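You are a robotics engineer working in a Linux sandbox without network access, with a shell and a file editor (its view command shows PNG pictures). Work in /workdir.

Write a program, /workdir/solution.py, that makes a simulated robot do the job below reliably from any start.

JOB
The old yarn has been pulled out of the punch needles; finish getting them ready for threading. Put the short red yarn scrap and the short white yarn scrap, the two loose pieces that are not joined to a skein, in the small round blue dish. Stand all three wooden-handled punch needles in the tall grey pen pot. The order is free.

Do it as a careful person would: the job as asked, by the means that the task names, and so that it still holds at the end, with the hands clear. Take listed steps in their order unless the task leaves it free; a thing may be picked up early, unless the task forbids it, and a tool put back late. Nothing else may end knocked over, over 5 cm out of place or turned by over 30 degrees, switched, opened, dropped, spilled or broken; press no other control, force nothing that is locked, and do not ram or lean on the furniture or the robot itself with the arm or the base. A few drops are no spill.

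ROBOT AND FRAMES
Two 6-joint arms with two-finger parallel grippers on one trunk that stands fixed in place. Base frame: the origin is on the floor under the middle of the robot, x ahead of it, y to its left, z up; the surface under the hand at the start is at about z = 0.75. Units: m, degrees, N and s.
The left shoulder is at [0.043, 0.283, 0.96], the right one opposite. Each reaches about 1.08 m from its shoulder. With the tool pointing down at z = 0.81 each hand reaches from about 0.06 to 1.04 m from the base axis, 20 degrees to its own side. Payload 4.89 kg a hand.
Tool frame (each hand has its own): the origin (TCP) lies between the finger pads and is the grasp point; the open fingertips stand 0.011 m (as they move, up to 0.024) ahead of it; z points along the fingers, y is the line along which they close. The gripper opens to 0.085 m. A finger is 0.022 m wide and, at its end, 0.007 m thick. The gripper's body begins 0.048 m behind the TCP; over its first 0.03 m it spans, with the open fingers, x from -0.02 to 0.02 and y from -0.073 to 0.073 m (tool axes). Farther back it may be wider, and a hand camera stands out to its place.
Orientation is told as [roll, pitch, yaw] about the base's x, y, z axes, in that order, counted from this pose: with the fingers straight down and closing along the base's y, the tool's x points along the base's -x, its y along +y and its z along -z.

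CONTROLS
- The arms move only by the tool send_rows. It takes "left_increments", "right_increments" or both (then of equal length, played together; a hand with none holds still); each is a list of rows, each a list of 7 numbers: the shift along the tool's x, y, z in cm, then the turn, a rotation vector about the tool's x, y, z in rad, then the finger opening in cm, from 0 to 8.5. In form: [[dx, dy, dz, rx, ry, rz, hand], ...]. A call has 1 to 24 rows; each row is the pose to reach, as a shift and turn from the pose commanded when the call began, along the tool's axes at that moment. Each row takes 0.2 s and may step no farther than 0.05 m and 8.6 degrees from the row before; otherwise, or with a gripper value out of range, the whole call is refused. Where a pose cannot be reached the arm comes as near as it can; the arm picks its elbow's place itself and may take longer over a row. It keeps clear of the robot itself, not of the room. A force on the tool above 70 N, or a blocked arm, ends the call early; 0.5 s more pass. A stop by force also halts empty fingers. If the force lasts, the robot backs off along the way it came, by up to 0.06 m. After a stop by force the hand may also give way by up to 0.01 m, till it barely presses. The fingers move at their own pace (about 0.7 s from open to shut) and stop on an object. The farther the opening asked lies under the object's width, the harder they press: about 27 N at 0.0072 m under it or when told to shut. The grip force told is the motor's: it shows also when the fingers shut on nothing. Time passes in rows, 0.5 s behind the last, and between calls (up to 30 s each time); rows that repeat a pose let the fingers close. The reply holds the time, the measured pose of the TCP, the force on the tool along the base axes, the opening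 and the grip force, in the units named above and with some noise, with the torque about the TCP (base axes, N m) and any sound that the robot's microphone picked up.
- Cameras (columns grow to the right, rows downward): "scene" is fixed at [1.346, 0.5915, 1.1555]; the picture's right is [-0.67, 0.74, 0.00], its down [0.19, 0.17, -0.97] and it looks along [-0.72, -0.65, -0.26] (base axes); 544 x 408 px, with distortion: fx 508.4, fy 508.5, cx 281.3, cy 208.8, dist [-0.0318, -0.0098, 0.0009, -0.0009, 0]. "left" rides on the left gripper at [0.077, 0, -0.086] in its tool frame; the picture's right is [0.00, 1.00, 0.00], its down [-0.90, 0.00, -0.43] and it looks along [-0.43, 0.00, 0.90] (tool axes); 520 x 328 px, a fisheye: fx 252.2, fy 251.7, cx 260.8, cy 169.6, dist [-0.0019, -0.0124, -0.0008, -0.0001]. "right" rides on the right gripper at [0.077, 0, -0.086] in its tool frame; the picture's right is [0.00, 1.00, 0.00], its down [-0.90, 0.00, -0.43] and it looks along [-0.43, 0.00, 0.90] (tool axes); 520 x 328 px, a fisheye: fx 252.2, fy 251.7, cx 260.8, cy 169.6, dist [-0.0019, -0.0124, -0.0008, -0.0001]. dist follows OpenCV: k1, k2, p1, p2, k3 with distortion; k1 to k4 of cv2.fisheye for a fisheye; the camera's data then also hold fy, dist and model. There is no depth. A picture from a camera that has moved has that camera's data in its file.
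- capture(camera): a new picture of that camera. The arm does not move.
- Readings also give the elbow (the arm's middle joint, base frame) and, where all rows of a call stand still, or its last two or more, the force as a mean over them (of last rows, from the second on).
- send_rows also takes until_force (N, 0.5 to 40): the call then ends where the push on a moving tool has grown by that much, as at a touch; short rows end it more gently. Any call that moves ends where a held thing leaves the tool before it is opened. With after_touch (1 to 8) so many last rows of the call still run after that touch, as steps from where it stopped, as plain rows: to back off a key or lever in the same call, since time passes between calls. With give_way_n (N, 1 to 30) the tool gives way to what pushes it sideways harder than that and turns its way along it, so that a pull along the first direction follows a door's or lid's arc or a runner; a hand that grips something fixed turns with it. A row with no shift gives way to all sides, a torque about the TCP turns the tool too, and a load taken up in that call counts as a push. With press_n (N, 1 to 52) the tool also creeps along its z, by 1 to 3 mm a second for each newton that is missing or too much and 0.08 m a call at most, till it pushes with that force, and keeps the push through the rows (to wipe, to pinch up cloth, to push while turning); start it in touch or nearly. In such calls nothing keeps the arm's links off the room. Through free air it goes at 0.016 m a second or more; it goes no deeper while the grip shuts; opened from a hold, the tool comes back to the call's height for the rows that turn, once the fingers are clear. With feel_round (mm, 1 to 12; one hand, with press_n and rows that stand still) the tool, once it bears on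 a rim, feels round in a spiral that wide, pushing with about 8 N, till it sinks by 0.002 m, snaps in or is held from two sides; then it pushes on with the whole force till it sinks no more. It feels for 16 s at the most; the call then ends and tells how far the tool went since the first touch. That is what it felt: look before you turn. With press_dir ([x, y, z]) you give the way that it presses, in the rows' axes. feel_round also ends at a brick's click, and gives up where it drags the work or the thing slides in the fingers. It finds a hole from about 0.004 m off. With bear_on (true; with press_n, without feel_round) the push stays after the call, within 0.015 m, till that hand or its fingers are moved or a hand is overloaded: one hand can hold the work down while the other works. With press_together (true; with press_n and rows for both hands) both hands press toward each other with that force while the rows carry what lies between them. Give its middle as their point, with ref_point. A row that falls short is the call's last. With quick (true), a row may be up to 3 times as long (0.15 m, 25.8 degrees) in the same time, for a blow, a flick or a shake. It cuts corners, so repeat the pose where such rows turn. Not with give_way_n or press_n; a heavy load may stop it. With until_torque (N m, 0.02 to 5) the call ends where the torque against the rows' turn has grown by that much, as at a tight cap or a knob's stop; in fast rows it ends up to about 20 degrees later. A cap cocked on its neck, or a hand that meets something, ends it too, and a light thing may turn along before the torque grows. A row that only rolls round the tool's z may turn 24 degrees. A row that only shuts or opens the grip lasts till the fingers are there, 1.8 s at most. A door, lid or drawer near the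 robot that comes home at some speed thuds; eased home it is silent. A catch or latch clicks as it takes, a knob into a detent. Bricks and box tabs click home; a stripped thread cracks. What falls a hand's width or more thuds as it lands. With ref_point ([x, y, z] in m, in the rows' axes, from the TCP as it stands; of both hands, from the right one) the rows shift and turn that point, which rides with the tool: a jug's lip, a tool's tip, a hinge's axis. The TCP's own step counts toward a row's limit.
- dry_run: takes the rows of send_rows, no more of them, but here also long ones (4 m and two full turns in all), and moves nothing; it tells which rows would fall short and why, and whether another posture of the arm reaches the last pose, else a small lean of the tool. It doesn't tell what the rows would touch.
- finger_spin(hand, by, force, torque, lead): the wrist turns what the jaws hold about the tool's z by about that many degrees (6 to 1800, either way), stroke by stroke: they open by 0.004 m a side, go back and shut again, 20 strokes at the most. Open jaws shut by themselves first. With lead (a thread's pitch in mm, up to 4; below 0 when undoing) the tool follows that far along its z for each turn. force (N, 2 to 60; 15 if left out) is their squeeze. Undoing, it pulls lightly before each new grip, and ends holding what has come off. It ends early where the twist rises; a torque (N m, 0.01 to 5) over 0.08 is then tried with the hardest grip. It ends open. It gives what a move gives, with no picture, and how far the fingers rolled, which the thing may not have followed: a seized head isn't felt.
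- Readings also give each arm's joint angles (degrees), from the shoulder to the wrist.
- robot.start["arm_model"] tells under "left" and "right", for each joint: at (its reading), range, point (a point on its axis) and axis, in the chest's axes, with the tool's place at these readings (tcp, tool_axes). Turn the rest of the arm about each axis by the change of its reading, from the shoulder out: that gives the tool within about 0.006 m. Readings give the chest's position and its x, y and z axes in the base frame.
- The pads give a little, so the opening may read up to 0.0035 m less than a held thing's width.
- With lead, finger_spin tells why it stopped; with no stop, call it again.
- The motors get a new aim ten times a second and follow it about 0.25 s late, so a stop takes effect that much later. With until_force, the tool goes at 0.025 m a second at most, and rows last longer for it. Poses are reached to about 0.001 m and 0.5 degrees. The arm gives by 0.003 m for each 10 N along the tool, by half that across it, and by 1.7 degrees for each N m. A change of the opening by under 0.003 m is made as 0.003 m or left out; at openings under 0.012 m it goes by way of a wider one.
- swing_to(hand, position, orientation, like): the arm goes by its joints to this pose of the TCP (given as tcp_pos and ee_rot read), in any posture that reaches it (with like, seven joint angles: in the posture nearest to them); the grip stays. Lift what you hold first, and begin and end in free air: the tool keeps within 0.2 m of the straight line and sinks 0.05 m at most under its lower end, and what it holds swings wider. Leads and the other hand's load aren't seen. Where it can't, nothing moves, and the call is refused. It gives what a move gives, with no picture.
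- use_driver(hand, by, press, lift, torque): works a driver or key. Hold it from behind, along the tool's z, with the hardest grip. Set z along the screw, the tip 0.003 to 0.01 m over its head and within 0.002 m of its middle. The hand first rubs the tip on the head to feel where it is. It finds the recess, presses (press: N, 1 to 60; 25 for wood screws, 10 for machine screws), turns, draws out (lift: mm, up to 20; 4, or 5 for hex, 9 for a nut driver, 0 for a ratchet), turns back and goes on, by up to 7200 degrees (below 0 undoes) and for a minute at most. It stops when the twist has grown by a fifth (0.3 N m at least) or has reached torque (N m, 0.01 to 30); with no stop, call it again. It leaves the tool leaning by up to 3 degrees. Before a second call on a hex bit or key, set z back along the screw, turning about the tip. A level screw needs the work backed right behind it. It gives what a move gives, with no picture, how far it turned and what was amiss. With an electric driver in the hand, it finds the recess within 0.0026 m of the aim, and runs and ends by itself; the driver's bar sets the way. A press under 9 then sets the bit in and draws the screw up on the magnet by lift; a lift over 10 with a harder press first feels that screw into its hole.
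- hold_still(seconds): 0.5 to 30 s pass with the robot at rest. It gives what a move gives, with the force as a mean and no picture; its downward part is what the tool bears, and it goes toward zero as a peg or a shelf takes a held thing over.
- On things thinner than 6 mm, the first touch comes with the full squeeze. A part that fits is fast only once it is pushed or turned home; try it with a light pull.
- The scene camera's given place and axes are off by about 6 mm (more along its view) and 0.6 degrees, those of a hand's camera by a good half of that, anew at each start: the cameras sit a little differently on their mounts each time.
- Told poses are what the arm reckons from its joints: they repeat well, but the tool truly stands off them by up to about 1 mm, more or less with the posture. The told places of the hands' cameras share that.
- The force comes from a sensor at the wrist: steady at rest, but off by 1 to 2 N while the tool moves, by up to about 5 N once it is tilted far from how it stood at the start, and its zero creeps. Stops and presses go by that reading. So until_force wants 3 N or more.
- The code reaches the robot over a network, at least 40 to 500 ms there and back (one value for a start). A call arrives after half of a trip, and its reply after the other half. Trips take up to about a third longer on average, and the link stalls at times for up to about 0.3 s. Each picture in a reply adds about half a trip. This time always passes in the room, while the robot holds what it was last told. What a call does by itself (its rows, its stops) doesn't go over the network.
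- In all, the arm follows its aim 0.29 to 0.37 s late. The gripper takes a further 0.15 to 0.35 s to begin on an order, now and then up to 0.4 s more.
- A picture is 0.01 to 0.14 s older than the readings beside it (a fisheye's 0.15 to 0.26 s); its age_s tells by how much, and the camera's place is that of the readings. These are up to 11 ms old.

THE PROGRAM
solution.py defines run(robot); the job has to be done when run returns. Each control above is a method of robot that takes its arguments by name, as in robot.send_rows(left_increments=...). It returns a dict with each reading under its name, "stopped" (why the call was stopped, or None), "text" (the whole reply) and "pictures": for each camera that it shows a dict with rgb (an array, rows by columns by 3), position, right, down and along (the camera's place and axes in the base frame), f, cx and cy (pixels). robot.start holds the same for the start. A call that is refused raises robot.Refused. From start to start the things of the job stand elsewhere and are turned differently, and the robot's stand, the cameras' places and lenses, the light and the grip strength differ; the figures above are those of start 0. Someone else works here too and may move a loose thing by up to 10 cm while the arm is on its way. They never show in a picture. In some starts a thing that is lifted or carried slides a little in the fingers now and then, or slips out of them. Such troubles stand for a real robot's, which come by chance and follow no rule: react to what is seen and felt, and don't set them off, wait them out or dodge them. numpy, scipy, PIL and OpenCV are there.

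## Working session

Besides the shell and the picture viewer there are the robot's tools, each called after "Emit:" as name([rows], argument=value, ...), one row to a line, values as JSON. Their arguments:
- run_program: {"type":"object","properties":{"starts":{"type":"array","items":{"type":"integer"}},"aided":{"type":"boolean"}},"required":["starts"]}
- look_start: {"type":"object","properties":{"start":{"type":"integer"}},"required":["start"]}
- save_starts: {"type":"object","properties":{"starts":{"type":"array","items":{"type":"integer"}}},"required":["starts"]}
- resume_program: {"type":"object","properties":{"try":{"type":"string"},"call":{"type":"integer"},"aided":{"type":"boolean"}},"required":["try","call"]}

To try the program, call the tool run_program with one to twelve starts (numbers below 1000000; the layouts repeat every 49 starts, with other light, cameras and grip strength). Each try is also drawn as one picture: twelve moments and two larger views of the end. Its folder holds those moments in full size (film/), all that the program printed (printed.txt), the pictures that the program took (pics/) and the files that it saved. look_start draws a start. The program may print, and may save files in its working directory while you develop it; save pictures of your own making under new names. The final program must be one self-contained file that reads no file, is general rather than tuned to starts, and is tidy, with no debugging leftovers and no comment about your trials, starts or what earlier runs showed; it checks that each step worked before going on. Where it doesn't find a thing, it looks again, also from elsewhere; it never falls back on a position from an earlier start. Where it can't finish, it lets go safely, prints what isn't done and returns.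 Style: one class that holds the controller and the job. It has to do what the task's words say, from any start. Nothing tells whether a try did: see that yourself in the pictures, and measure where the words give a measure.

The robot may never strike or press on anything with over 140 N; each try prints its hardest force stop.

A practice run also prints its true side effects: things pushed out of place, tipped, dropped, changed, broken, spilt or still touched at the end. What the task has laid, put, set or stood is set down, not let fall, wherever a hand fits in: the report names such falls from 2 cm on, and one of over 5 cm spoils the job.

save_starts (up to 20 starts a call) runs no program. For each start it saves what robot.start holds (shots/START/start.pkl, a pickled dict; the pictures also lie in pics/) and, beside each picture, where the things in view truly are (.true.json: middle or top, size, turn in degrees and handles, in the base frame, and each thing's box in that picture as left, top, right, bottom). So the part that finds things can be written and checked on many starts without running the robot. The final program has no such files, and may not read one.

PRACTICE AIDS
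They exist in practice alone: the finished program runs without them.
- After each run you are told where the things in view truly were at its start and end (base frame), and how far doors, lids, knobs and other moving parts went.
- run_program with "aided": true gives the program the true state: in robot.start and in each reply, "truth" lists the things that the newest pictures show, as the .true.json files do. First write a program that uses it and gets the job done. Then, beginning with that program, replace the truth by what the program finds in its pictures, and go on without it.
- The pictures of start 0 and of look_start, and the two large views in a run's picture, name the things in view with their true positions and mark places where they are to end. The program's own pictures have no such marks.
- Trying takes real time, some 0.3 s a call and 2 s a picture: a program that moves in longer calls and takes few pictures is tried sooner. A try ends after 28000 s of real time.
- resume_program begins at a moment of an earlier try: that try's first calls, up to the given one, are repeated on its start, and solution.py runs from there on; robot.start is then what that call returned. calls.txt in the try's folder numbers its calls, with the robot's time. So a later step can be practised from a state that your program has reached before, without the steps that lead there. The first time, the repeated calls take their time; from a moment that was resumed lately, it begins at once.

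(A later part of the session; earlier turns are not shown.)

```bash
cd /workdir/dev; cat final.sh; ./final.sh; wc /workdir/solution.py; awk 'length>120' /workdir/solution.py; grep -n -i 'truth\|pickle\|debug\|quality\|open(' /workdir/solution.py
```

```text
#!/bin/bash
cd /workdir/dev; cat src/a_head.py src/b_move.py src/c_see.py src/d_job.py | grep -v 'self\.quality\|self\.debug' > /workdir/solution.py; python -c "import ast;ast.parse(open('/workdir/solution.py').read())"
 1045  6618 55919 /workdir/solution.py
391:        shift, quality = peak(score, (0, 0, 0), (0.012, 0.012, 0.016), (0.001, 0.001, 0.001))
392:        return shift if quality > 0.15 else None
404:        place, quality = peak(score, (1.1, 0, 0), (0.25, 0, 0), (0.003, 1, 1))
405:        return place[0] if quality > 0.25 else None
420:        place, quality = peak(lambda p: outline(p) + lining(p) / 3, at(near, 0), (span, span, 0), (0.003, 0.003, 1))
421:        return at(place, TABLE) if quality > 0.7 else None
437:        place, quality = peak(lambda p: hoop(p) + foot(p) / 2, at(near, 0), (span, span, 0), (0.0025, 0.0025, 1))
438:        return at(place, TABLE) if quality > 0.45 else None
484:        for pose, quality in sorted(fits, key=lambda fit: -fit[1]):
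486:            if self.is_handle(picture, spine, quality) and gap_to(spine, taken).min() > 0.012:
586:        slide, quality = peak(score, (0, 0, -20), (span, span, 36), (0.002, 0.002, 1))
587:        return tuple(part[0] for part in slid(slide[None])), quality, quality - score(np.zeros((1, 3)))[0]
591:        needle, quality, gain = self.fit_held_needle(picture, COLLAR_RIM + BUTT_RIM, 0.012)
592:        if quality < 0.25:
```

```bash
cd /workdir; sed -n 1,420p solution.py
```

```text
"""Put the two yarn scraps in the blue dish and stand the three punch needles in the pen pot.

The left hand works and looks. A scrap is pinched near one end, hung over the dish and coiled
into it. A needle is taken by its steel shaft, turned upright and lowered, handle first, until it
touches the pot's floor. Lengths are in metres and angles in degrees.
"""
import itertools

import cv2
import numpy as np
from scipy import ndimage
from scipy.spatial import cKDTree
from scipy.spatial.transform import Rotation

UP = np.array([0.0, 0.0, 1.0])
FINGERS_DOWN = np.diag([-1.0, 1.0, -1.0])

# The robot.
WIDE = 0.085                                # full opening of the fingers
EMPTY = 0.0015                              # shut fingers that read less hold no needle
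CAMERA = np.array([0.077, 0.0, -0.086])     # nominal place of the hand camera, tool frame
REACH = 0.814                               # from the arm's foot to the end of its forearm
TWIST_LIMIT = 172                           # of the last wrist joint
OVEREXPOSED = 248                           # a colour that reads higher may truly be far brighter

# The table and the things on it.
TABLE = 0.75
CLEAR_HEIGHT = 0.862                        # over everything but needles that stand in the pot
OVERHANG_DEPTH, OVERHANG_HEIGHT = 0.118, 1.015  # the phone holder juts in over the far edge
DISH_RADIUS, DISH_RIM = 0.045, 0.796
POT_RADIUS, POT_RIM = 0.04, 0.848
NEEDLE_AXIS = 0.7648                        # height of a lying needle's collar
BUTT = 0.087                                # from the collar to the handle's end
GRIP = 0.032                                # from the collar to where the shaft is held
HANDLE = np.array([                         # distance from the collar, radius there
    (-0.012, 0.0045), (-0.006, 0.006), (-0.002, 0.015), (0.002, 0.015), (0.006, 0.009),
    (0.013, 0.0075), (0.027, 0.0098), (0.045, 0.008), (0.065, 0.0065), (0.074, 0.008),
    (0.080, 0.013), (0.084, 0.013)])
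COLLAR_RIM = [                              # radius, angle round the axis, distance from the collar
    (0.015, angle, 0.002 * np.sign(angle * (180 - angle))) for angle in np.r_[-55:46:10, 135:236:10]]
BUTT_RIM = [(0.0125, angle, BUTT - 0.002) for angle in range(0, 181, 10)]
NEEDLES = 3
COLOURS = ("white", "red")

# The motions.
LOOKOUTS = [(x, y, TABLE) for x in (0.45, 0.6, 0.75, 0.9) for y in (-0.15, 0.05, 0.25)]
OVERVIEWS = [(0.85, 0.05, TABLE), (0.55, 0.05, TABLE)]
VEERS = (0, 30, -30, 60, -60, 90, -90)      # turns of the hand to try where it does not fit
SPIRAL = (                                  # into the dish: turn, distance from its middle, height
    (0, 0.04, 0.99), (0, 0.04, 0.92), (0, 0.03, 0.895), (45, 0.025, 0.86), (100, 0.02, 0.825), (170, 0.012, 0.795))
DESCENT = (                                 # into the pot: part of the way across, butt's height, slant
    (0.2, 0.84, 22), (0.45, 0.821, 18), (0.65, 0.805, 14), (0.9, 0.785, 11), (1, 0.768, 8), (1, TABLE, 8))


def unit(vector):
    vector = np.asarray(vector, float)
    return vector / np.linalg.norm(vector, axis=-1, keepdims=True)


def level(heading):
    """The level unit vector, or vectors, of a heading."""
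    angle = np.radians(heading)
    return np.stack([np.cos(angle), np.sin(angle), 0 * angle], -1)


def bearing(vector):
    return np.degrees(np.arctan2(vector[1], vector[0]))


def apart(points, point):
    """Distance seen from above."""
    return np.linalg.norm(np.asarray(points)[..., :2] - np.asarray(point)[..., :2], axis=-1)


def gap_to(points, others):
    """Distance, seen from above, of each point from the nearest of some others."""
    return cKDTree(np.reshape(others, (-1, 3))[:, :2]).query(np.asarray(points)[..., :2])[0]


def at(point, height):
    return np.array([point[0], point[1], height])


def turn(axis, angle):
    return Rotation.from_rotvec(unit(axis) * np.radians(angle)).as_matrix()


def aim(heading=0.0, lean=0.0, roll=0.0):
    """Tool axes with the fingers leaning toward a heading; a roll of 180 puts the camera ahead."""
    return turn(UP, heading) @ turn([0, -1, 0], lean) @ FINGERS_DOWN @ turn(UP, roll)


def butt_of(collar, axis):
    return collar + axis * BUTT


def raised(picture, points, height):
    """Where the lines of sight to points on the table cross a height."""
    camera = picture["position"]
    return camera + (points - camera) * (camera[2] - height) / (camera[2] - TABLE)


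def ring(radius, height):
    return level(np.arange(0, 360, 12.0)) * radius + UP * height


def lattice(middle, spans, steps):
    """All points of a regular grid around a middle, in any number of dimensions."""
    ticks = [m + np.arange(-round(span / step), round(span / step) + 1) * step
             for m, span, step in zip(middle, spans, steps)]
    return np.stack(np.meshgrid(*ticks, indexing="ij"), -1).reshape(-1, len(ticks))


def peak(score, middle, spans, steps):
    """The best point of a coarse-to-fine grid search, and its score."""
    spans, steps = np.array(spans, float), np.array(steps, float)
    for _ in range(3):
        points = lattice(middle, spans, steps)
        scores = np.concatenate([score(points[i:i + 2000]) for i in range(0, len(points), 2000)])
        middle, spans, steps = points[scores.argmax()], np.minimum(spans, steps), steps / 3
    return middle, scores.max()


def disc(size):
    return cv2.getStructuringElement(cv2.MORPH_ELLIPSE, (size, size))


def grown(mask, size):
    return cv2.dilate(np.uint8(mask), disc(size)) > 0


def opened(mask, size):
    """A mask without its parts that are narrower than a size."""
    return cv2.morphologyEx(np.uint8(mask), cv2.MORPH_OPEN, disc(size)) > 0


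def median(layer, size):
    """The local median of a positive layer."""
    scale = 250 / np.percentile(layer, 99.5)
    return np.float32((cv2.medianBlur(np.uint8(np.clip(layer * scale, 0, 255)), size) + 0.5) / scale)


class Job:
    """The left arm's controller, its perception and the steps of the job."""

    def __init__(self, robot):
        self.robot = robot
        self.reading = robot.start
        self.foot = np.add(robot.start["arm_model"]["left"]["point"][0], robot.start["chest position"])
        self.pose = self.measured()         # last commanded place and axes of the tool
        self.opening = WIDE
        self.mount = CAMERA
        self.balance = np.ones(3)           # gains that undo the camera's colour cast
        self.overhang = 0.8                 # raised, the hand stays short of this x; cautious until seen
        self.dish = self.pot = None
        self.seen_at = {}                   # where the scraps and needles were last seen
        self.skein_yarn = []                # points of the red yarn that is joined to its skein
        self.lifted_yarn = False            # only after that can a scrap be in the dish
        self.needle = None                  # collar and axis of the held needle, tool frame
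        self.taken_from = None              # the tool's pose when it took what it holds
        self.stood = 0
        self.gap = None                     # heading from the pot's middle to the next needle's place
        self.used_gaps = []                 # such headings of the needles that were let go

    # ------------------------------------------------------------------ the arm

    def measured(self, hand="left"):
        axes = Rotation.from_euler("xyz", self.reading[hand + "_ee_rot"], degrees=True).as_matrix()
        return np.array(self.reading[hand + "_tcp_pos"], float), axes @ FINGERS_DOWN

    def width(self):
        return self.reading["left_gripper_width"]

    def arm_heading(self, point):
        """The heading of the arm's plane when its wrist is over a point."""
        return bearing(point - self.foot) + np.degrees(np.arcsin(min(1, 0.134 / apart(point, self.foot))))

    def wrist(self, place, pointing):
        """The forearm's end, the middle wrist joint and that joint's axis."""
        flange = place - 0.242 * pointing
        sideways = level(self.arm_heading(flange) + 90)
        axis = unit(np.cross(pointing, sideways))
        middle = flange - 0.1 * axis
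        return middle + 0.134 * sideways, middle, axis

    def twist(self, place, axes):
        axis = self.wrist(place, axes[:, 2])[2]
        return np.degrees(np.arctan2(axis @ axes[:, 1], -axis @ axes[:, 0]))

    def twisted(self, place, pointing, twist):
        """Tool axes from where the fingers point and the twist of the last joint."""
        x = -turn(pointing, twist) @ self.wrist(place, pointing)[2]
        return np.column_stack([x, np.cross(pointing, x), pointing])

    def balls(self, place, axes, opening):
        """Middles and radii of balls that cover the hand, the wrist and a held needle."""
        half = opening / 2
        finger = ((half + 0.004, 0.012, 0.012), (half + 0.01, -0.02, 0.015),
                  (0.035 + half / 2, -0.055, 0.02), (0.05, -0.085, 0.02))
        hand = [(0, side * y, z, radius) for side in (-1, 1) for y, z, radius in finger]
        hand += [(0, 0, -0.07, 0.022), (0.08, 0, -0.09, 0.02), (-0.042, 0, -0.087, 0.02), (-0.042, 0, -0.104, 0.02)]
        hand += [(0, 0, z, 0.04) for z in np.linspace(-0.125, -0.26, 5)]
        if self.needle:
            hand += [(*self.needle[0] + self.needle[1] * along, 0.015) for along in (0, 0.04, 0.08)]
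        hand = np.array(hand)
        forearm, middle, _ = self.wrist(place, axes[:, 2])
        return (np.vstack([place + hand[:, :3] @ axes.T, np.linspace(forearm, middle, 3)]),
                np.r_[hand[:, 3], 0.05, 0.05, 0.05])

    def intrusion(self, middles, radii, margin):
        """How far, along x, the balls reach into the room that is left to the phone holder."""
        under = np.maximum(OVERHANG_HEIGHT - middles[:, 2], 0)
        reach = np.sqrt(np.maximum((radii + margin) ** 2 - under ** 2, 0))
        return (middles[:, 0] + reach - self.overhang)[reach > 0].max(initial=0)

    def fits(self, place, axes, opening):
        """Whether the arm reaches a pose, with its forearm over the clutter and clear of the holder."""
        forearm = self.wrist(place, axes[:, 2])[0]
        return (np.linalg.norm(forearm - self.foot) < REACH and forearm[2] > 0.89
                and abs(self.twist(place, axes)) <= TWIST_LIMIT
                and self.intrusion(*self.balls(place, axes, opening), 0) == 0)

    def within_reach(self, place, axes):
        """A pose, drawn toward the arm's foot if it lies too far out."""
        arm = self.wrist(place, axes[:, 2])[0] - self.foot
        return place - unit(at(arm, 0)) * max(0, np.linalg.norm(arm) - REACH), axes

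    def fits_on_table(self, place, axes, opening):
        """As fits, and the hand also misses the dish and the pot."""
        middles, radii = self.balls(place, axes, opening)
        for foot, radius, top in ((self.dish, DISH_RADIUS, DISH_RIM), (self.pot, POT_RADIUS + 0.01, 0.9)):
            if foot is None:
                continue
            beside = np.maximum(apart(middles, foot) - radius, 0)
            if (np.hypot(beside, np.maximum(middles[:, 2] - top, 0)) < radii + 0.002).any():
                return False
        return self.fits(place, axes, opening)

    def move(self, way=(), step=0.04, swing=8.0, rest=0, opening=None, touch=None):
        """Go through poses. With touch (N), stop at a push that hard; tells whether the end was reached."""
        self.opening = self.opening if opening is None else opening
        place, axes = self.pose
        rows = []
        for next_place, next_axes in way:
            shift, spin = next_place - place, Rotation.from_matrix(axes.T @ next_axes).as_rotvec()
            count = int(np.ceil(max(np.linalg.norm(shift) / step, np.degrees(np.linalg.norm(spin)) / swing, 1)))
            rows += [(place + shift * part, axes @ Rotation.from_rotvec(spin * part).as_matrix())
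                     for part in np.arange(1, count + 1) / count]
            place, axes = next_place, next_axes
        rows += [(place, axes)] * rest
        for first in range(0, len(rows), 24):
            (place, axes), call = self.pose, rows[first:first + 24]
            increments = [np.r_[axes.T @ (p - place) * 100, Rotation.from_matrix(axes.T @ a).as_rotvec(),
                                self.opening * 100].tolist() for p, a in call]
            guard = {"until_force": touch} if touch else {}
            self.reading = self.robot.send_rows(left_increments=increments, **guard)
            (place, axes), stopped = self.measured(), self.reading["stopped"]
            short = np.linalg.norm(place - call[-1][0])
            askew = np.degrees(Rotation.from_matrix(axes.T @ call[-1][1]).magnitude())
            self.pose = (place, axes) if stopped or short > 0.002 or askew > 0.5 else call[-1]
            if stopped and touch:
                return False
            if stopped or short > 0.008:
                raise RuntimeError(stopped or "the hand fell short of its aim")
        return True

    def set_fingers(self, opening):
        self.move(opening=opening, rest=3)

    def shift(self, by, **manner):
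        return self.move([(self.pose[0] + by, self.pose[1])], **manner)

    def travel(self, place, axes, opening=None, step=0.04):
        """Go to a pose over the things on the table, short of the holder and within the wrist's range."""
        start, start_axes = self.pose
        twists = self.twist(start, start_axes), self.twist(place, axes)
        sweep = abs(twists[1] - twists[0]) + np.degrees(np.arccos(np.clip(start_axes[:, 2] @ axes[:, 2], -1, 1)))
        way = []
        for part in np.linspace(0, 1, 2 + int(max(np.linalg.norm(place - start) / 0.03, sweep / 7))):
            point = start + (place - start) * part
            pointing = unit(start_axes[:, 2] * (1 - part) + axes[:, 2] * part)
            turned = self.twisted(point, pointing, np.interp(part, (0, 1), twists))
            middles, radii = self.balls(point, turned, max(self.opening, opening or 0))
            over_needles = apart(middles, self.pot) < radii + 0.075 if self.stood else False
            lift = UP * (np.where(over_needles, 0.905, CLEAR_HEIGHT) + radii - middles[:, 2]).max(initial=0)
            way.append((point + lift - (self.intrusion(middles + lift, radii, 0.02), 0, 0), turned))
        self.move([self.within_reach(*pose) for pose in way + [(place, axes)]], step=step, rest=2, opening=opening)

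    def park_right_hand(self):
        place, axes = self.measured("right")
        shift = axes.T @ (np.array([0.5, -0.47, 1.12]) - place) * 100
        rows = [[*(shift * part).tolist(), 0, 0, 0, WIDE * 100] for part in np.linspace(0, 1, 16)]
        self.reading = self.robot.send_rows(right_increments=rows)

    def look(self):
        return self.develop(self.robot.capture(camera="left")["pictures"]["left"])

    def view(self, target, height):
        """Take a picture of a point from above, leaning no more than reach and the holder ask for."""
        target = np.array(target)
        heading = self.arm_heading(target) + 18
        if self.needle:
            target = target + level(heading - 90) * 0.08
        opening = self.opening if self.needle else WIDE
        for lean in range(10, 66, 5):
            axes = aim(heading, lean, 180)
            place = target + height * (UP - level(heading) * np.tan(np.radians(0.85 * (lean - 10)))) - axes @ CAMERA
            if self.fits(place + level(heading) * 0.025 + UP * 0.01, axes, opening):
                break
        self.travel(place, axes, opening)
        return self.look()

    # ------------------------------------------------------------------ pictures

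    def develop(self, raw):
        """A picture's true viewpoint and its colour layers, blank where the hand hides the room."""
        place, axes = self.measured()
        picture = dict(raw, position=place + axes @ self.mount, tool=axes,
                       axes=np.column_stack([raw["right"], raw["down"], raw["along"]]))
        red, green, blue = self.true_colours(raw["rgb"])
        hidden = cv2.dilate(cv2.erode(np.uint8(red + green + blue < 30), disc(5)), disc(11))
        half = self.width() / 2
        tip = np.interp(half, [0.018, WIDE / 2], [0.024, 0.011])
        finger = [(y, z) for y in (half - 0.002, half + 0.016) for z in (tip - 0.045, tip + 0.001)]
        links = [(half - 0.004, tip - 0.04), (half + 0.04, tip - 0.04), (0, -0.075), (0.075, -0.075)]
        for side, (depth, outline) in itertools.product((-1, 1), ((0.013, finger), (0.021, links))):
            corners = np.array([(x, side * y, z) for x in (-depth, depth) for y, z in outline])
            pixels = np.int32(self.project(picture, place + corners @ axes.T))
            cv2.fillConvexPoly(hidden, cv2.convexHull(pixels), 1)
        red = np.where(hidden, np.float32("nan"), red + 1)
        picture.update(red=red, pale=green / red, cool=blue / red, warm=(green - blue) / red,
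                       glare=np.float32(grown(raw["rgb"][..., 1] > OVEREXPOSED, 3)))
        return picture

    def true_colours(self, rgb):
        """Red, green and blue without the cast. Overexposed red is made up as on the table, wood or white."""
        sensed = cv2.GaussianBlur(np.float32(rgb), None, 0.7)
        red, green, blue = cv2.split(np.float32(sensed * self.balance))
        usual = np.float32(green * np.interp(blue / (green + 1), (0.56, 0.73, 0.96), (1.69, 1.26, 1.04)))
        return np.where(sensed[..., 0] > OVEREXPOSED, np.maximum(red, usual), red), green, blue

    @staticmethod
    def project(picture, points):
        """The pixels of base-frame points in a fisheye picture."""
        local = np.float32((points - picture["position"]) @ picture["axes"])
        off_axis = np.hypot(local[..., 0], local[..., 1]) + 1e-9
        angle = np.arctan2(off_axis, local[..., 2])
        scale = angle * np.polyval(np.float32([*picture["dist"][::-1], 1]), angle ** 2) / off_axis
        return np.float32(np.stack([picture["cx"] + picture["f"] * scale * local[..., 0],
                                    picture["cy"] + picture["fy"] * scale * local[..., 1]], -1))

    def sample(self, picture, layer, points):
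        """A layer's values at base-frame points; not a number where they are not seen."""
        pixels = self.project(picture, points)
        rows = pixels.reshape(len(pixels), -1, 2)
        values = cv2.remap(picture[layer], rows, None, cv2.INTER_LINEAR, borderValue=np.nan)
        return values.reshape(pixels.shape[:-1])

    def contrast(self, picture, layer, inner, outer, cap):
        """By how much a layer is higher at inner points than at their outer partners, from -1 to 1."""
        step = self.sample(picture, layer, inner) - self.sample(picture, layer, outer)
        return np.nan_to_num(np.clip(step / cap, -1, 1))

    @staticmethod
    def find_balance(picture):
        """The gains that give the picture's bright, colourless things their usual tint."""
        pixels = cv2.GaussianBlur(np.float32(picture["rgb"]), None, 1).reshape(-1, 3)
        least, most = pixels.min(1), pixels.max(1)
        pixels = pixels[(least > 0.7 * most) & (most > 0.5 * np.median(most)) & (most < OVEREXPOSED)]
        return np.array([1, 0.96, 0.92]) / np.median(pixels / pixels[:, :1], 0)

    def find_mount(self, pictures):
        """How far the camera sits from where it is thought to, by the outline of the open fingers."""
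        place, axes = self.measured()
        orange = np.max([np.float32(p["rgb"][..., 0]) - p["rgb"][..., 2] for p in pictures], 0)
        picture = dict(pictures[-1], orange=cv2.GaussianBlur(orange, None, 1.0))
        corners = np.array([(0.011, 0.0495, -0.002), (0.011, 0.0495, 0.008), (0.011, 0.0425, 0.008),
                            (-0.011, 0.0425, 0.008), (-0.011, 0.0425, -0.023)])
        points, inward = [], []
        for side in (-1, 1):
            outline = corners * (1, side, 1)
            for start, end in zip(outline, outline[1:]):
                points += list(np.linspace(start, end, 8)[1:-1])
                inward += [unit(np.cross(end - start, start - CAMERA)) * side * 0.0008] * 6

        def score(shifts):
            seen = place + (np.array(points) - shifts[:, None]) @ axes.T
            gap = np.array(inward) @ axes.T
            return self.contrast(picture, "orange", seen - gap, seen + gap, 150).mean(1)

        shift, quality = peak(score, (0, 0, 0), (0.012, 0.012, 0.016), (0.001, 0.001, 0.001))
        return shift if quality > 0.15 else None

    # ------------------------------------------------------------------ finding things in a picture

    def find_edge(self, picture):
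        """The x of the table's far edge."""
        line = lattice((0, 0.1, TABLE), (0, 0.25, 0), (1, 0.01, 1))

        def score(places):
            points = places[:, None] + line
            return self.contrast(picture, "warm", points - (0.006, 0, 0), points + (0.006, 0, 0), 0.25).mean(1)

        place, quality = peak(score, (1.1, 0, 0), (0.25, 0, 0), (0.003, 1, 1))
        return place[0] if quality > 0.25 else None

    def find_dish(self, picture, near, span):
        """The dish's foot: a round pale thing with a blue line along its rim."""
        def outline(places):
            wall, rim, outside = (places[:, None] + ring(DISH_RADIUS + gap, DISH_RIM)
                                  for gap in (-0.01, -0.003, 0.003))
            return np.minimum(self.contrast(picture, "cool", rim, outside, 0.5),
                              self.contrast(picture, "cool", wall, outside, 0.4)).mean(1)

        def lining(places):
            places = places[:, None]
            return self.contrast(picture, "cool", places + ring(DISH_RADIUS - 0.0015, DISH_RIM),
                                 places + ring(DISH_RADIUS - 0.007, DISH_RIM), 0.2).mean(1)

        place, quality = peak(lambda p: outline(p) + lining(p) / 3, at(near, 0), (span, span, 0), (0.003, 0.003, 1))
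```

```bash
cd /workdir; sed -n 420,740p solution.py
```

```text
        place, quality = peak(lambda p: outline(p) + lining(p) / 3, at(near, 0), (span, span, 0), (0.003, 0.003, 1))
        return at(place, TABLE) if quality > 0.7 else None

    def find_pot(self, picture, near, span):
        """The pot's foot: a thin grey hoop high over a grey disc."""
        picture = dict(picture, grey=np.minimum(picture["cool"], 0.95))

        def hoop(places):
            rim, inside, outside = (places[:, None] + ring(POT_RADIUS + gap, POT_RIM - 0.003)
                                    for gap in (-0.0005, -0.009, 0.006))
            return np.minimum(self.contrast(picture, "grey", rim, inside, 0.15),
                              self.contrast(picture, "grey", rim, outside, 0.4)).mean(1)

        def foot(places):
            inside, outside = (places[:, None] + ring(POT_RADIUS + gap, TABLE + 0.004) for gap in (-0.003, 0.003))
            return self.contrast(picture, "grey", inside, outside, 0.4).mean(1)

        place, quality = peak(lambda p: hoop(p) + foot(p) / 2, at(near, 0), (span, span, 0), (0.0025, 0.0025, 1))
        return at(place, TABLE) if quality > 0.45 else None

    def needle_match(self, picture, collars, axes, gap):
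        """How well wooden handles with these collars and axes fit a picture, up to 1."""
        along = np.arange(HANDLE[0, 0], HANDLE[-1, 0], gap * 1.5)
        radius = np.interp(along, *HANDLE.T)[:, None]
        middles = collars[:, None] + axes[:, None] * along[:, None]
        across = unit(np.cross(axes, collars - picture["position"]))[:, None]
        sides = [self.contrast(picture, "pale", middles + side * across * (radius - gap),
                               middles + side * across * (radius + gap), 0.16).mean(1) for side in (-1, 1)]
        return (sides[0] + sides[1] + np.minimum(*sides)) / 3

    def is_handle(self, picture, spine, match):
        """Whether a shape that matches is wooden; the more colour glare hides, the better it must match."""
        warm, pale, glare = (self.sample(picture, layer, spine) for layer in ("warm", "pale", "glare"))
        wood = (warm > 0.12) & (pale > 0.65)
        if wood.mean() > 0.7:
            return match > 0.45
        return (wood | (glare > 0)).all() and match > 0.88 - wood.mean() / 2

    def top_view(self, picture, layers, height, step):
        """Layers of a picture laid out on a level plane over the work area, and that plane's points."""
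        points = lattice((0.72, 0.08, height), (0.48, 0.42, 0), (step, step, 1))
        points = points.reshape(2 * round(0.48 / step) + 1, -1, 3)
        return points, [self.sample(picture, layer, points) for layer in layers]

    def find_needles(self, picture):
        """The needles that lie on the table, each as its collar and the heading of its handle."""
        points, (pale, warm, glare) = self.top_view(picture, ("pale", "warm", "glare"), NEEDLE_AXIS, 0.003)
        paler = cv2.morphologyEx(np.nan_to_num(pale, nan=1), cv2.MORPH_TOPHAT, disc(15))
        bellies = points[cv2.erode(np.uint8((paler > 0.07) & (warm + glare > 0.1)), disc(3)) > 0]
        guesses = []
        for heading in range(0, 360, 6) if len(bellies) else ():
            collars = bellies - level(heading) * 0.03
            scores = self.needle_match(picture, collars, np.tile(level(heading), (len(collars), 1)), 0.003)
            guesses += [(s, *c, heading) for s, c in zip(scores[scores > 0.3], collars[scores > 0.3])]

        def score(poses):
            return self.needle_match(picture, poses[:, :3], level(poses[:, 3]), 0.0015)

        fits, tried = [], []
        for _, *pose in sorted(guesses, reverse=True):
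            if len(tried) < 12 and all(apart(pose, other) > 0.015 for other in tried):
                tried.append(pose)
                fits.append(peak(score, pose, (0.0045, 0.0045, 0, 6), (0.0015, 0.0015, 1, 2)))
        needles, taken = [], np.zeros((0, 3))
        for pose, quality in sorted(fits, key=lambda fit: -fit[1]):
            spine = np.linspace(pose[:3], pose[:3] + level(pose[3]) * BUTT, 12)
            if self.is_handle(picture, spine, quality) and gap_to(spine, taken).min() > 0.012:
                needles.append((pose[:3], pose[3]))
                taken = np.vstack([taken, spine])
        return needles

    def find_yarn(self, picture, colour):
        """The thin strands of a colour on the table, longest first.

        Each comes as its length, its points, and whether it is loose: seen whole, on bare table
        and away from any skein.
        """
        step = 0.00125
        points, layers = self.top_view(picture, ("red", "pale", "cool", "warm", "glare"), TABLE + 0.003, step)
        unseen = np.pad(np.isnan(layers[0])[1:-1, 1:-1], 1, constant_values=True)
        red, pale, cool, warm, glare = (np.where(unseen, np.nanmedian(layer), layer) for layer in layers)
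        cooler = cool - cv2.morphologyEx(median(cool, 9), cv2.MORPH_OPEN, np.ones((41, 41)))
        whitish = (cooler > 0.12) & (warm < 0.26)
        bulk = opened((whitish | (warm < 0.15)) & ~unseen, 13)
        shade = red / median(red, 21)
        if colour == "red":
            tint = pale / median(pale, 21)
            yarn = (shade * tint < 0.85) & ((tint < 0.95) | (red > OVEREXPOSED))
            sure = tint < np.minimum(0.92, shade ** 0.35)
        else:
            yarn = whitish & (shade + glare > 0.75)
            sure = (shade + glare > 0.88) & (median(warm, 21) - warm > 0.25 * cooler)
        yarn &= ~grown(bulk, 7) & ~unseen
        needles = [c + level(h) * d for c, h in self.find_needles(picture) for d in np.arange(-0.035, BUTT, 0.005)]
        yarn[yarn] = gap_to(points[yarn], needles) > 0.017
        if colour == "red":
            yarn[yarn] = gap_to(points[yarn], self.skein_yarn) > 0.009
        if self.pot is not None:
            yarn[yarn] = apart(raised(picture, points[yarn], POT_RIM), self.pot) > POT_RADIUS + 0.008
        bound = grown(unseen | opened(bulk & (pale < 0.45), 13), 15)
        bare = cv2.blur(np.float32((whitish | (warm < 0.2)) & ~grown(yarn, 5)), (21, 21)) < 0.1
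        labels, _ = ndimage.label(grown(yarn, 5))
        strands = []
        for number, box in enumerate(ndimage.find_objects(labels), 1):
            patch = labels[box] == number
            mine = patch & yarn[box]
            if sure[box][mine].sum() > max(15, 0.4 * mine.sum()):
                outlines, _ = cv2.findContours(np.uint8(patch), cv2.RETR_LIST, cv2.CHAIN_APPROX_NONE)
                length = step * sum(cv2.arcLength(line, True) for line in outlines) / 2
                loose = bare[box][mine].mean() > 0.5 and not bound[box][mine].any()
                strands.append((length, points[box][mine], loose))
        return sorted(strands, key=lambda strand: -strand[0])

    def find_scrap(self, picture, colour, span=0.2):
        """The points of a short loose piece of yarn that lies well under the camera."""
        return next((points for length, points, loose in self.find_yarn(picture, colour)
                     if loose and 0.11 < length < 0.33 and apart(points.mean(0), picture["position"]) < span), None)

    def find_overhang(self, picture):
        """The heading at which yarn hangs out over the dish's rim, in a picture from above the dish."""
        for colour in [colour for colour in COLOURS if self.dish_holds(picture, colour)]:
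            for length, points, _ in self.find_yarn(picture, colour):
                points = raised(picture, points, DISH_RIM)
                beyond = apart(points, self.dish) - DISH_RADIUS
                if 0.015 < length < 0.28 and beyond.min() < 0.007:
                    return bearing(points[beyond < 0.02].mean(0) - self.dish)
        return None

    def dish_holds(self, picture, colour):
        """Whether yarn lies in the dish: red shows by its colour, white as lines on the smooth floor."""
        floor = lattice(at(self.dish, TABLE + 0.008), (0.05, 0.05, 0), (0.001, 0.001, 1)).reshape(101, 101, 3)
        inside = apart(floor, self.dish) < DISH_RADIUS - 0.008
        if colour == "red":
            return (self.sample(picture, "pale", floor)[inside] < 0.6).mean() > 0.02
        lines = cv2.morphologyEx(np.log(self.sample(picture, "red", floor)), cv2.MORPH_TOPHAT, disc(9))
        return np.percentile(lines[inside], 99.3) > 0.06

    def yarn_hangs(self, picture, colour):
        """Whether yarn of a colour runs out from between the fingertips."""
        place, axes = self.measured()
        patch = place + lattice((0.023, 0, 0.028), (0.007, 0.02, 0), (0.001, 0.0005, 1)).reshape(15, -1, 3) @ axes.T
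        if colour == "red":
            yarn = self.sample(picture, "pale", patch) < 0.42
        else:
            yarn = (self.sample(picture, "cool", patch) > 0.56) & (self.sample(picture, "pale", patch) > 0.72)
        return (yarn.sum(1) >= 4).mean() > 0.5

    def fit_held_needle(self, picture, rims, span):
        """The collar and axis, in the tool frame, that fit some rims best; the match and its gain over no slide."""
        place, axes = self.measured()
        collar, axis = self.needle
        radius, angle, along = np.array(rims).T[..., None]

        def slid(slides):
            pitch = np.arctan2(axis[0], axis[2]) + np.radians(slides[:, 2])
            turned = np.stack([np.sin(pitch), 0 * pitch, np.cos(pitch)], -1)
            return collar + (turned - axis) * GRIP + np.insert(slides[:, :2], 1, 0, axis=1), turned

        def score(slides):
            collars, turned = (part[:, None] for part in slid(slides))
            spokes = np.cos(np.radians(angle)) * (0, 1, 0) + np.sin(np.radians(angle)) * np.cross((0, 1, 0), turned)
            inner, outer = (place + (collars + turned * along + spokes * (radius + gap)) @ axes.T
                            for gap in (-0.0015, 0.0015))
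            edges = abs(self.contrast(picture, "pale", inner, outer, 0.25))
            return edges.mean(1) - 0.008 * np.linalg.norm(slides * (1000, 1000, 0.3), axis=1)

        slide, quality = peak(score, (0, 0, -20), (span, span, 36), (0.002, 0.002, 1))
        return tuple(part[0] for part in slid(slide[None])), quality, quality - score(np.zeros((1, 3)))[0]

    def find_held_needle(self, picture):
        """How the held needle sits in the fingers: as it was taken, unless it has plainly slid."""
        needle, quality, gain = self.fit_held_needle(picture, COLLAR_RIM + BUTT_RIM, 0.012)
        if quality < 0.25:
            return None
        return needle if gain > 0.12 else self.needle

    def find_swivel(self, picture):
        """How a needle whose butt is hidden in the pot sits in the fingers, if it has swung up."""
        needle, _, gain = self.fit_held_needle(picture, COLLAR_RIM, 0.002)
        return needle if gain > 0.05 and needle[1] @ self.needle[1] < np.cos(np.radians(15)) else None

    def behind_rim(self, picture):
        """Whether the pot's grey rim is seen to cross in front of the held needle's handle."""
        place, axes = self.measured()
        spine = place + np.linspace(self.needle[0], butt_of(*self.needle), 44)[:-8] @ axes.T
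        return (self.sample(picture, "warm", spine) < 0.13).sum() >= 2

    def read_pot(self, picture):
        """How many needles stand in the pot at most, and the heading from its middle to the roomier side."""
        pale, cool, warm = picture["pale"], picture["cool"], picture["warm"]
        table = (warm > 0.22) & (cool < 0.5)
        yellow = cv2.GaussianBlur(pale - 0.55 * cool, None, 1)
        wood = (yellow > np.nanmedian(yellow[table]) + 0.014) & (pale > np.median(pale[table]) + 0.1) & (warm > 0.08)
        picture = dict(picture, wood=np.float32(~opened(~opened(wood, 7), 9)))
        mouth = lattice((0, 0, 0), (POT_RADIUS, POT_RADIUS, 0), (0.002, 0.002, 1))
        mouth = mouth[apart(mouth, UP) < POT_RADIUS - 0.003]
        filled = sum(self.sample(picture, layer, at(self.pot, POT_RIM) + mouth).mean() for layer in ("wood", "glare"))
        headings = self.toward_pot() + np.r_[-105:-60:5, 65:110:5]
        gaps = level(headings) * 0.02
        collars = self.sample(picture, "wood", at(self.pot, POT_RIM - 0.008) + gaps[:, None] + mouth / 2).mean(1)
        butts = sum(np.maximum(1 - apart(gaps, level(used) * 0.02) / 0.028, 0) for used in self.used_gaps)
        return int(np.searchsorted([0.03, 0.25, 0.42], filled)), headings[np.argmin(collars + 0.8 * butts)]

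    def find_room(self, picture):
        """The middle of the widest bare patch of table."""
        points, (warm, cool) = self.top_view(picture, ("warm", "cool"), TABLE, 0.003)
        bare = np.pad((warm > 0.2) & (cool < 0.55), 1)
        room = ndimage.distance_transform_edt(bare)[1:-1, 1:-1] * 0.003
        room = np.minimum(room, gap_to(points, self.skein_yarn))
        return points[np.unravel_index(room.argmax(), room.shape)]

    # ------------------------------------------------------------------ looking around

    def search(self, name, find, near):
        """Look over the table, nearest places first, until find(picture, place) sees its thing."""
        for lookout in sorted(LOOKOUTS, key=lambda place: apart(place, near)):
            found = find(self.view(lookout, 0.33), lookout)
            if found is not None:
                return found
        raise LookupError(f"{name} is not to be seen")

    def inspect(self, name, find, foot, height):
        """Where a vessel stands now, and a close picture into it."""
        for _ in range(4):
            if foot is not None:
                picture = self.view(at(foot, height), 0.22)
                found = find(picture, foot, 0.13)
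                if found is not None and apart(found, foot) < 0.02:
                    return found, picture
            if foot is None or found is None:
                near = self.pose[0] if foot is None else foot
                found = self.search(name, lambda seen, place: find(seen, place, 0.2), near)
            foot = found
        raise LookupError(f"{name} cannot be made out")

    def inspect_dish(self):
        self.dish, picture = self.inspect("the dish", self.find_dish, self.dish, DISH_RIM - 0.02)
        return picture

    def inspect_pot(self):
        self.pot, picture = self.inspect("the pen pot", self.find_pot, self.pot, POT_RIM - 0.02)
        at_most, self.gap = self.read_pot(picture)
        self.stood = min(self.stood, at_most)

    def calibrate(self):
        """Find the camera's colour cast, how it sits on its mount, and the table's far edge."""
        above = self.view((0.52, 0.02, TABLE), 0.4)
        for place, heading in (((0.68, 0.05, 1.03), -8), ((0.72, 0.12, 1.0), 0), ((0.72, -0.02, 1.0), -5)):
            self.travel(np.array(place), aim(heading, 45, 180))
            ahead = self.look()
            self.balance, shift = self.find_balance(ahead), self.find_mount([above, ahead])
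            if shift is not None:
                self.mount = self.mount + shift
                edge = self.find_edge(self.develop(ahead))
                if edge is not None:
                    self.overhang = edge - OVERHANG_DEPTH
                    return
        raise LookupError("the fingers and the table's edge cannot be made out")

    def survey(self):
        """Note roughly where the things of the job are, and which red yarn is joined to its skein."""
        self.calibrate()
        far, near = self.look(), self.view((0.52, 0.02, TABLE), 0.4)
        self.pot = self.find_pot(far, (0.9, 0.1), 0.25)
        dishes = [self.find_dish(picture, (0.65, 0.0), 0.25) for picture in (near, far)]
        self.dish = next((dish for dish in dishes if dish is not None), None)
        needles = self.find_needles(far)
        if needles:
            self.seen_at["needle"] = np.mean([collar + level(heading) * 0.03 for collar, heading in needles], 0)
        scraps = {colour: self.find_scrap(near, colour, 0.3) for colour in COLOURS}
        self.seen_at.update({colour: scrap.mean(0) for colour, scrap in scraps.items() if scrap is not None})
        if scraps["red"] is not None:
            strands = [points for picture in (near, far) for length, points, _ in self.find_yarn(picture, "red")
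                       if length > 0.07 and np.median(gap_to(points, scraps["red"])) > 0.02]
            self.skein_yarn = [point for points in strands for point in points]
        return True

    # ------------------------------------------------------------------ the yarn

    def stow_scrap(self, colour):
        """Have one go at a scrap; true once it is seen to lie wholly in the dish."""
        near = self.seen_at.get(colour, self.pose[0])
        scrap = self.find_scrap(self.view(at(near, TABLE), 0.3), colour)
        if scrap is None and self.lifted_yarn:
            picture = self.inspect_dish()
            if self.dish_holds(picture, colour):
                overhang = self.find_overhang(picture)
                if overhang is not None:
                    self.tuck_scrap(overhang)
                return overhang is None
        if scrap is None:
            scrap = self.search(f"the {colour} scrap", lambda seen, _: self.find_scrap(seen, colour), near)
        self.seen_at[colour] = scrap.mean(0)
        if self.dish is None:
            self.inspect_dish()
        self.lift_scrap(colour, scrap)
        try:
            self.coil_scrap(colour)
        except (RuntimeError, LookupError):
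            self.lay_scrap_back()
            raise
        return False

    def pinch_pose(self, scrap):
        """The tool's pose over a scrap's freer end, with the camera's side toward the rest of it."""
        one = scrap[apart(scrap, scrap.mean(0)).argmax()]
        ends = np.array([one, scrap[apart(scrap, one).argmax()]])
        freedom = np.minimum(apart(ends, self.dish) - DISH_RADIUS, 3 * gap_to(ends, self.skein_yarn))
        for end, veer in itertools.product(ends[np.argsort(-freedom)], VEERS):
            place = at(scrap[apart(scrap, end) < 0.025].mean(0), TABLE + 0.036)
            twist = self.twist(place, aim(bearing(scrap.mean(0) - place) + veer, 0, 180))
            axes = self.twisted(place, -UP, np.clip(twist, 4 - TWIST_LIMIT, TWIST_LIMIT - 4))
            if self.fits_on_table(place - UP * 0.012, axes, 0.035):
                return place, axes
        raise RuntimeError("a scrap lies where the hand does not fit")

    def lift_scrap(self, colour, scrap):
        """Pinch a scrap against the table near one end and draw it up."""
        place, axes = self.taken_from = self.pinch_pose(scrap)
        ahead = axes[:, 0]
        self.travel(at(place + ahead * 0.02, 0.85), axes, WIDE)
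```

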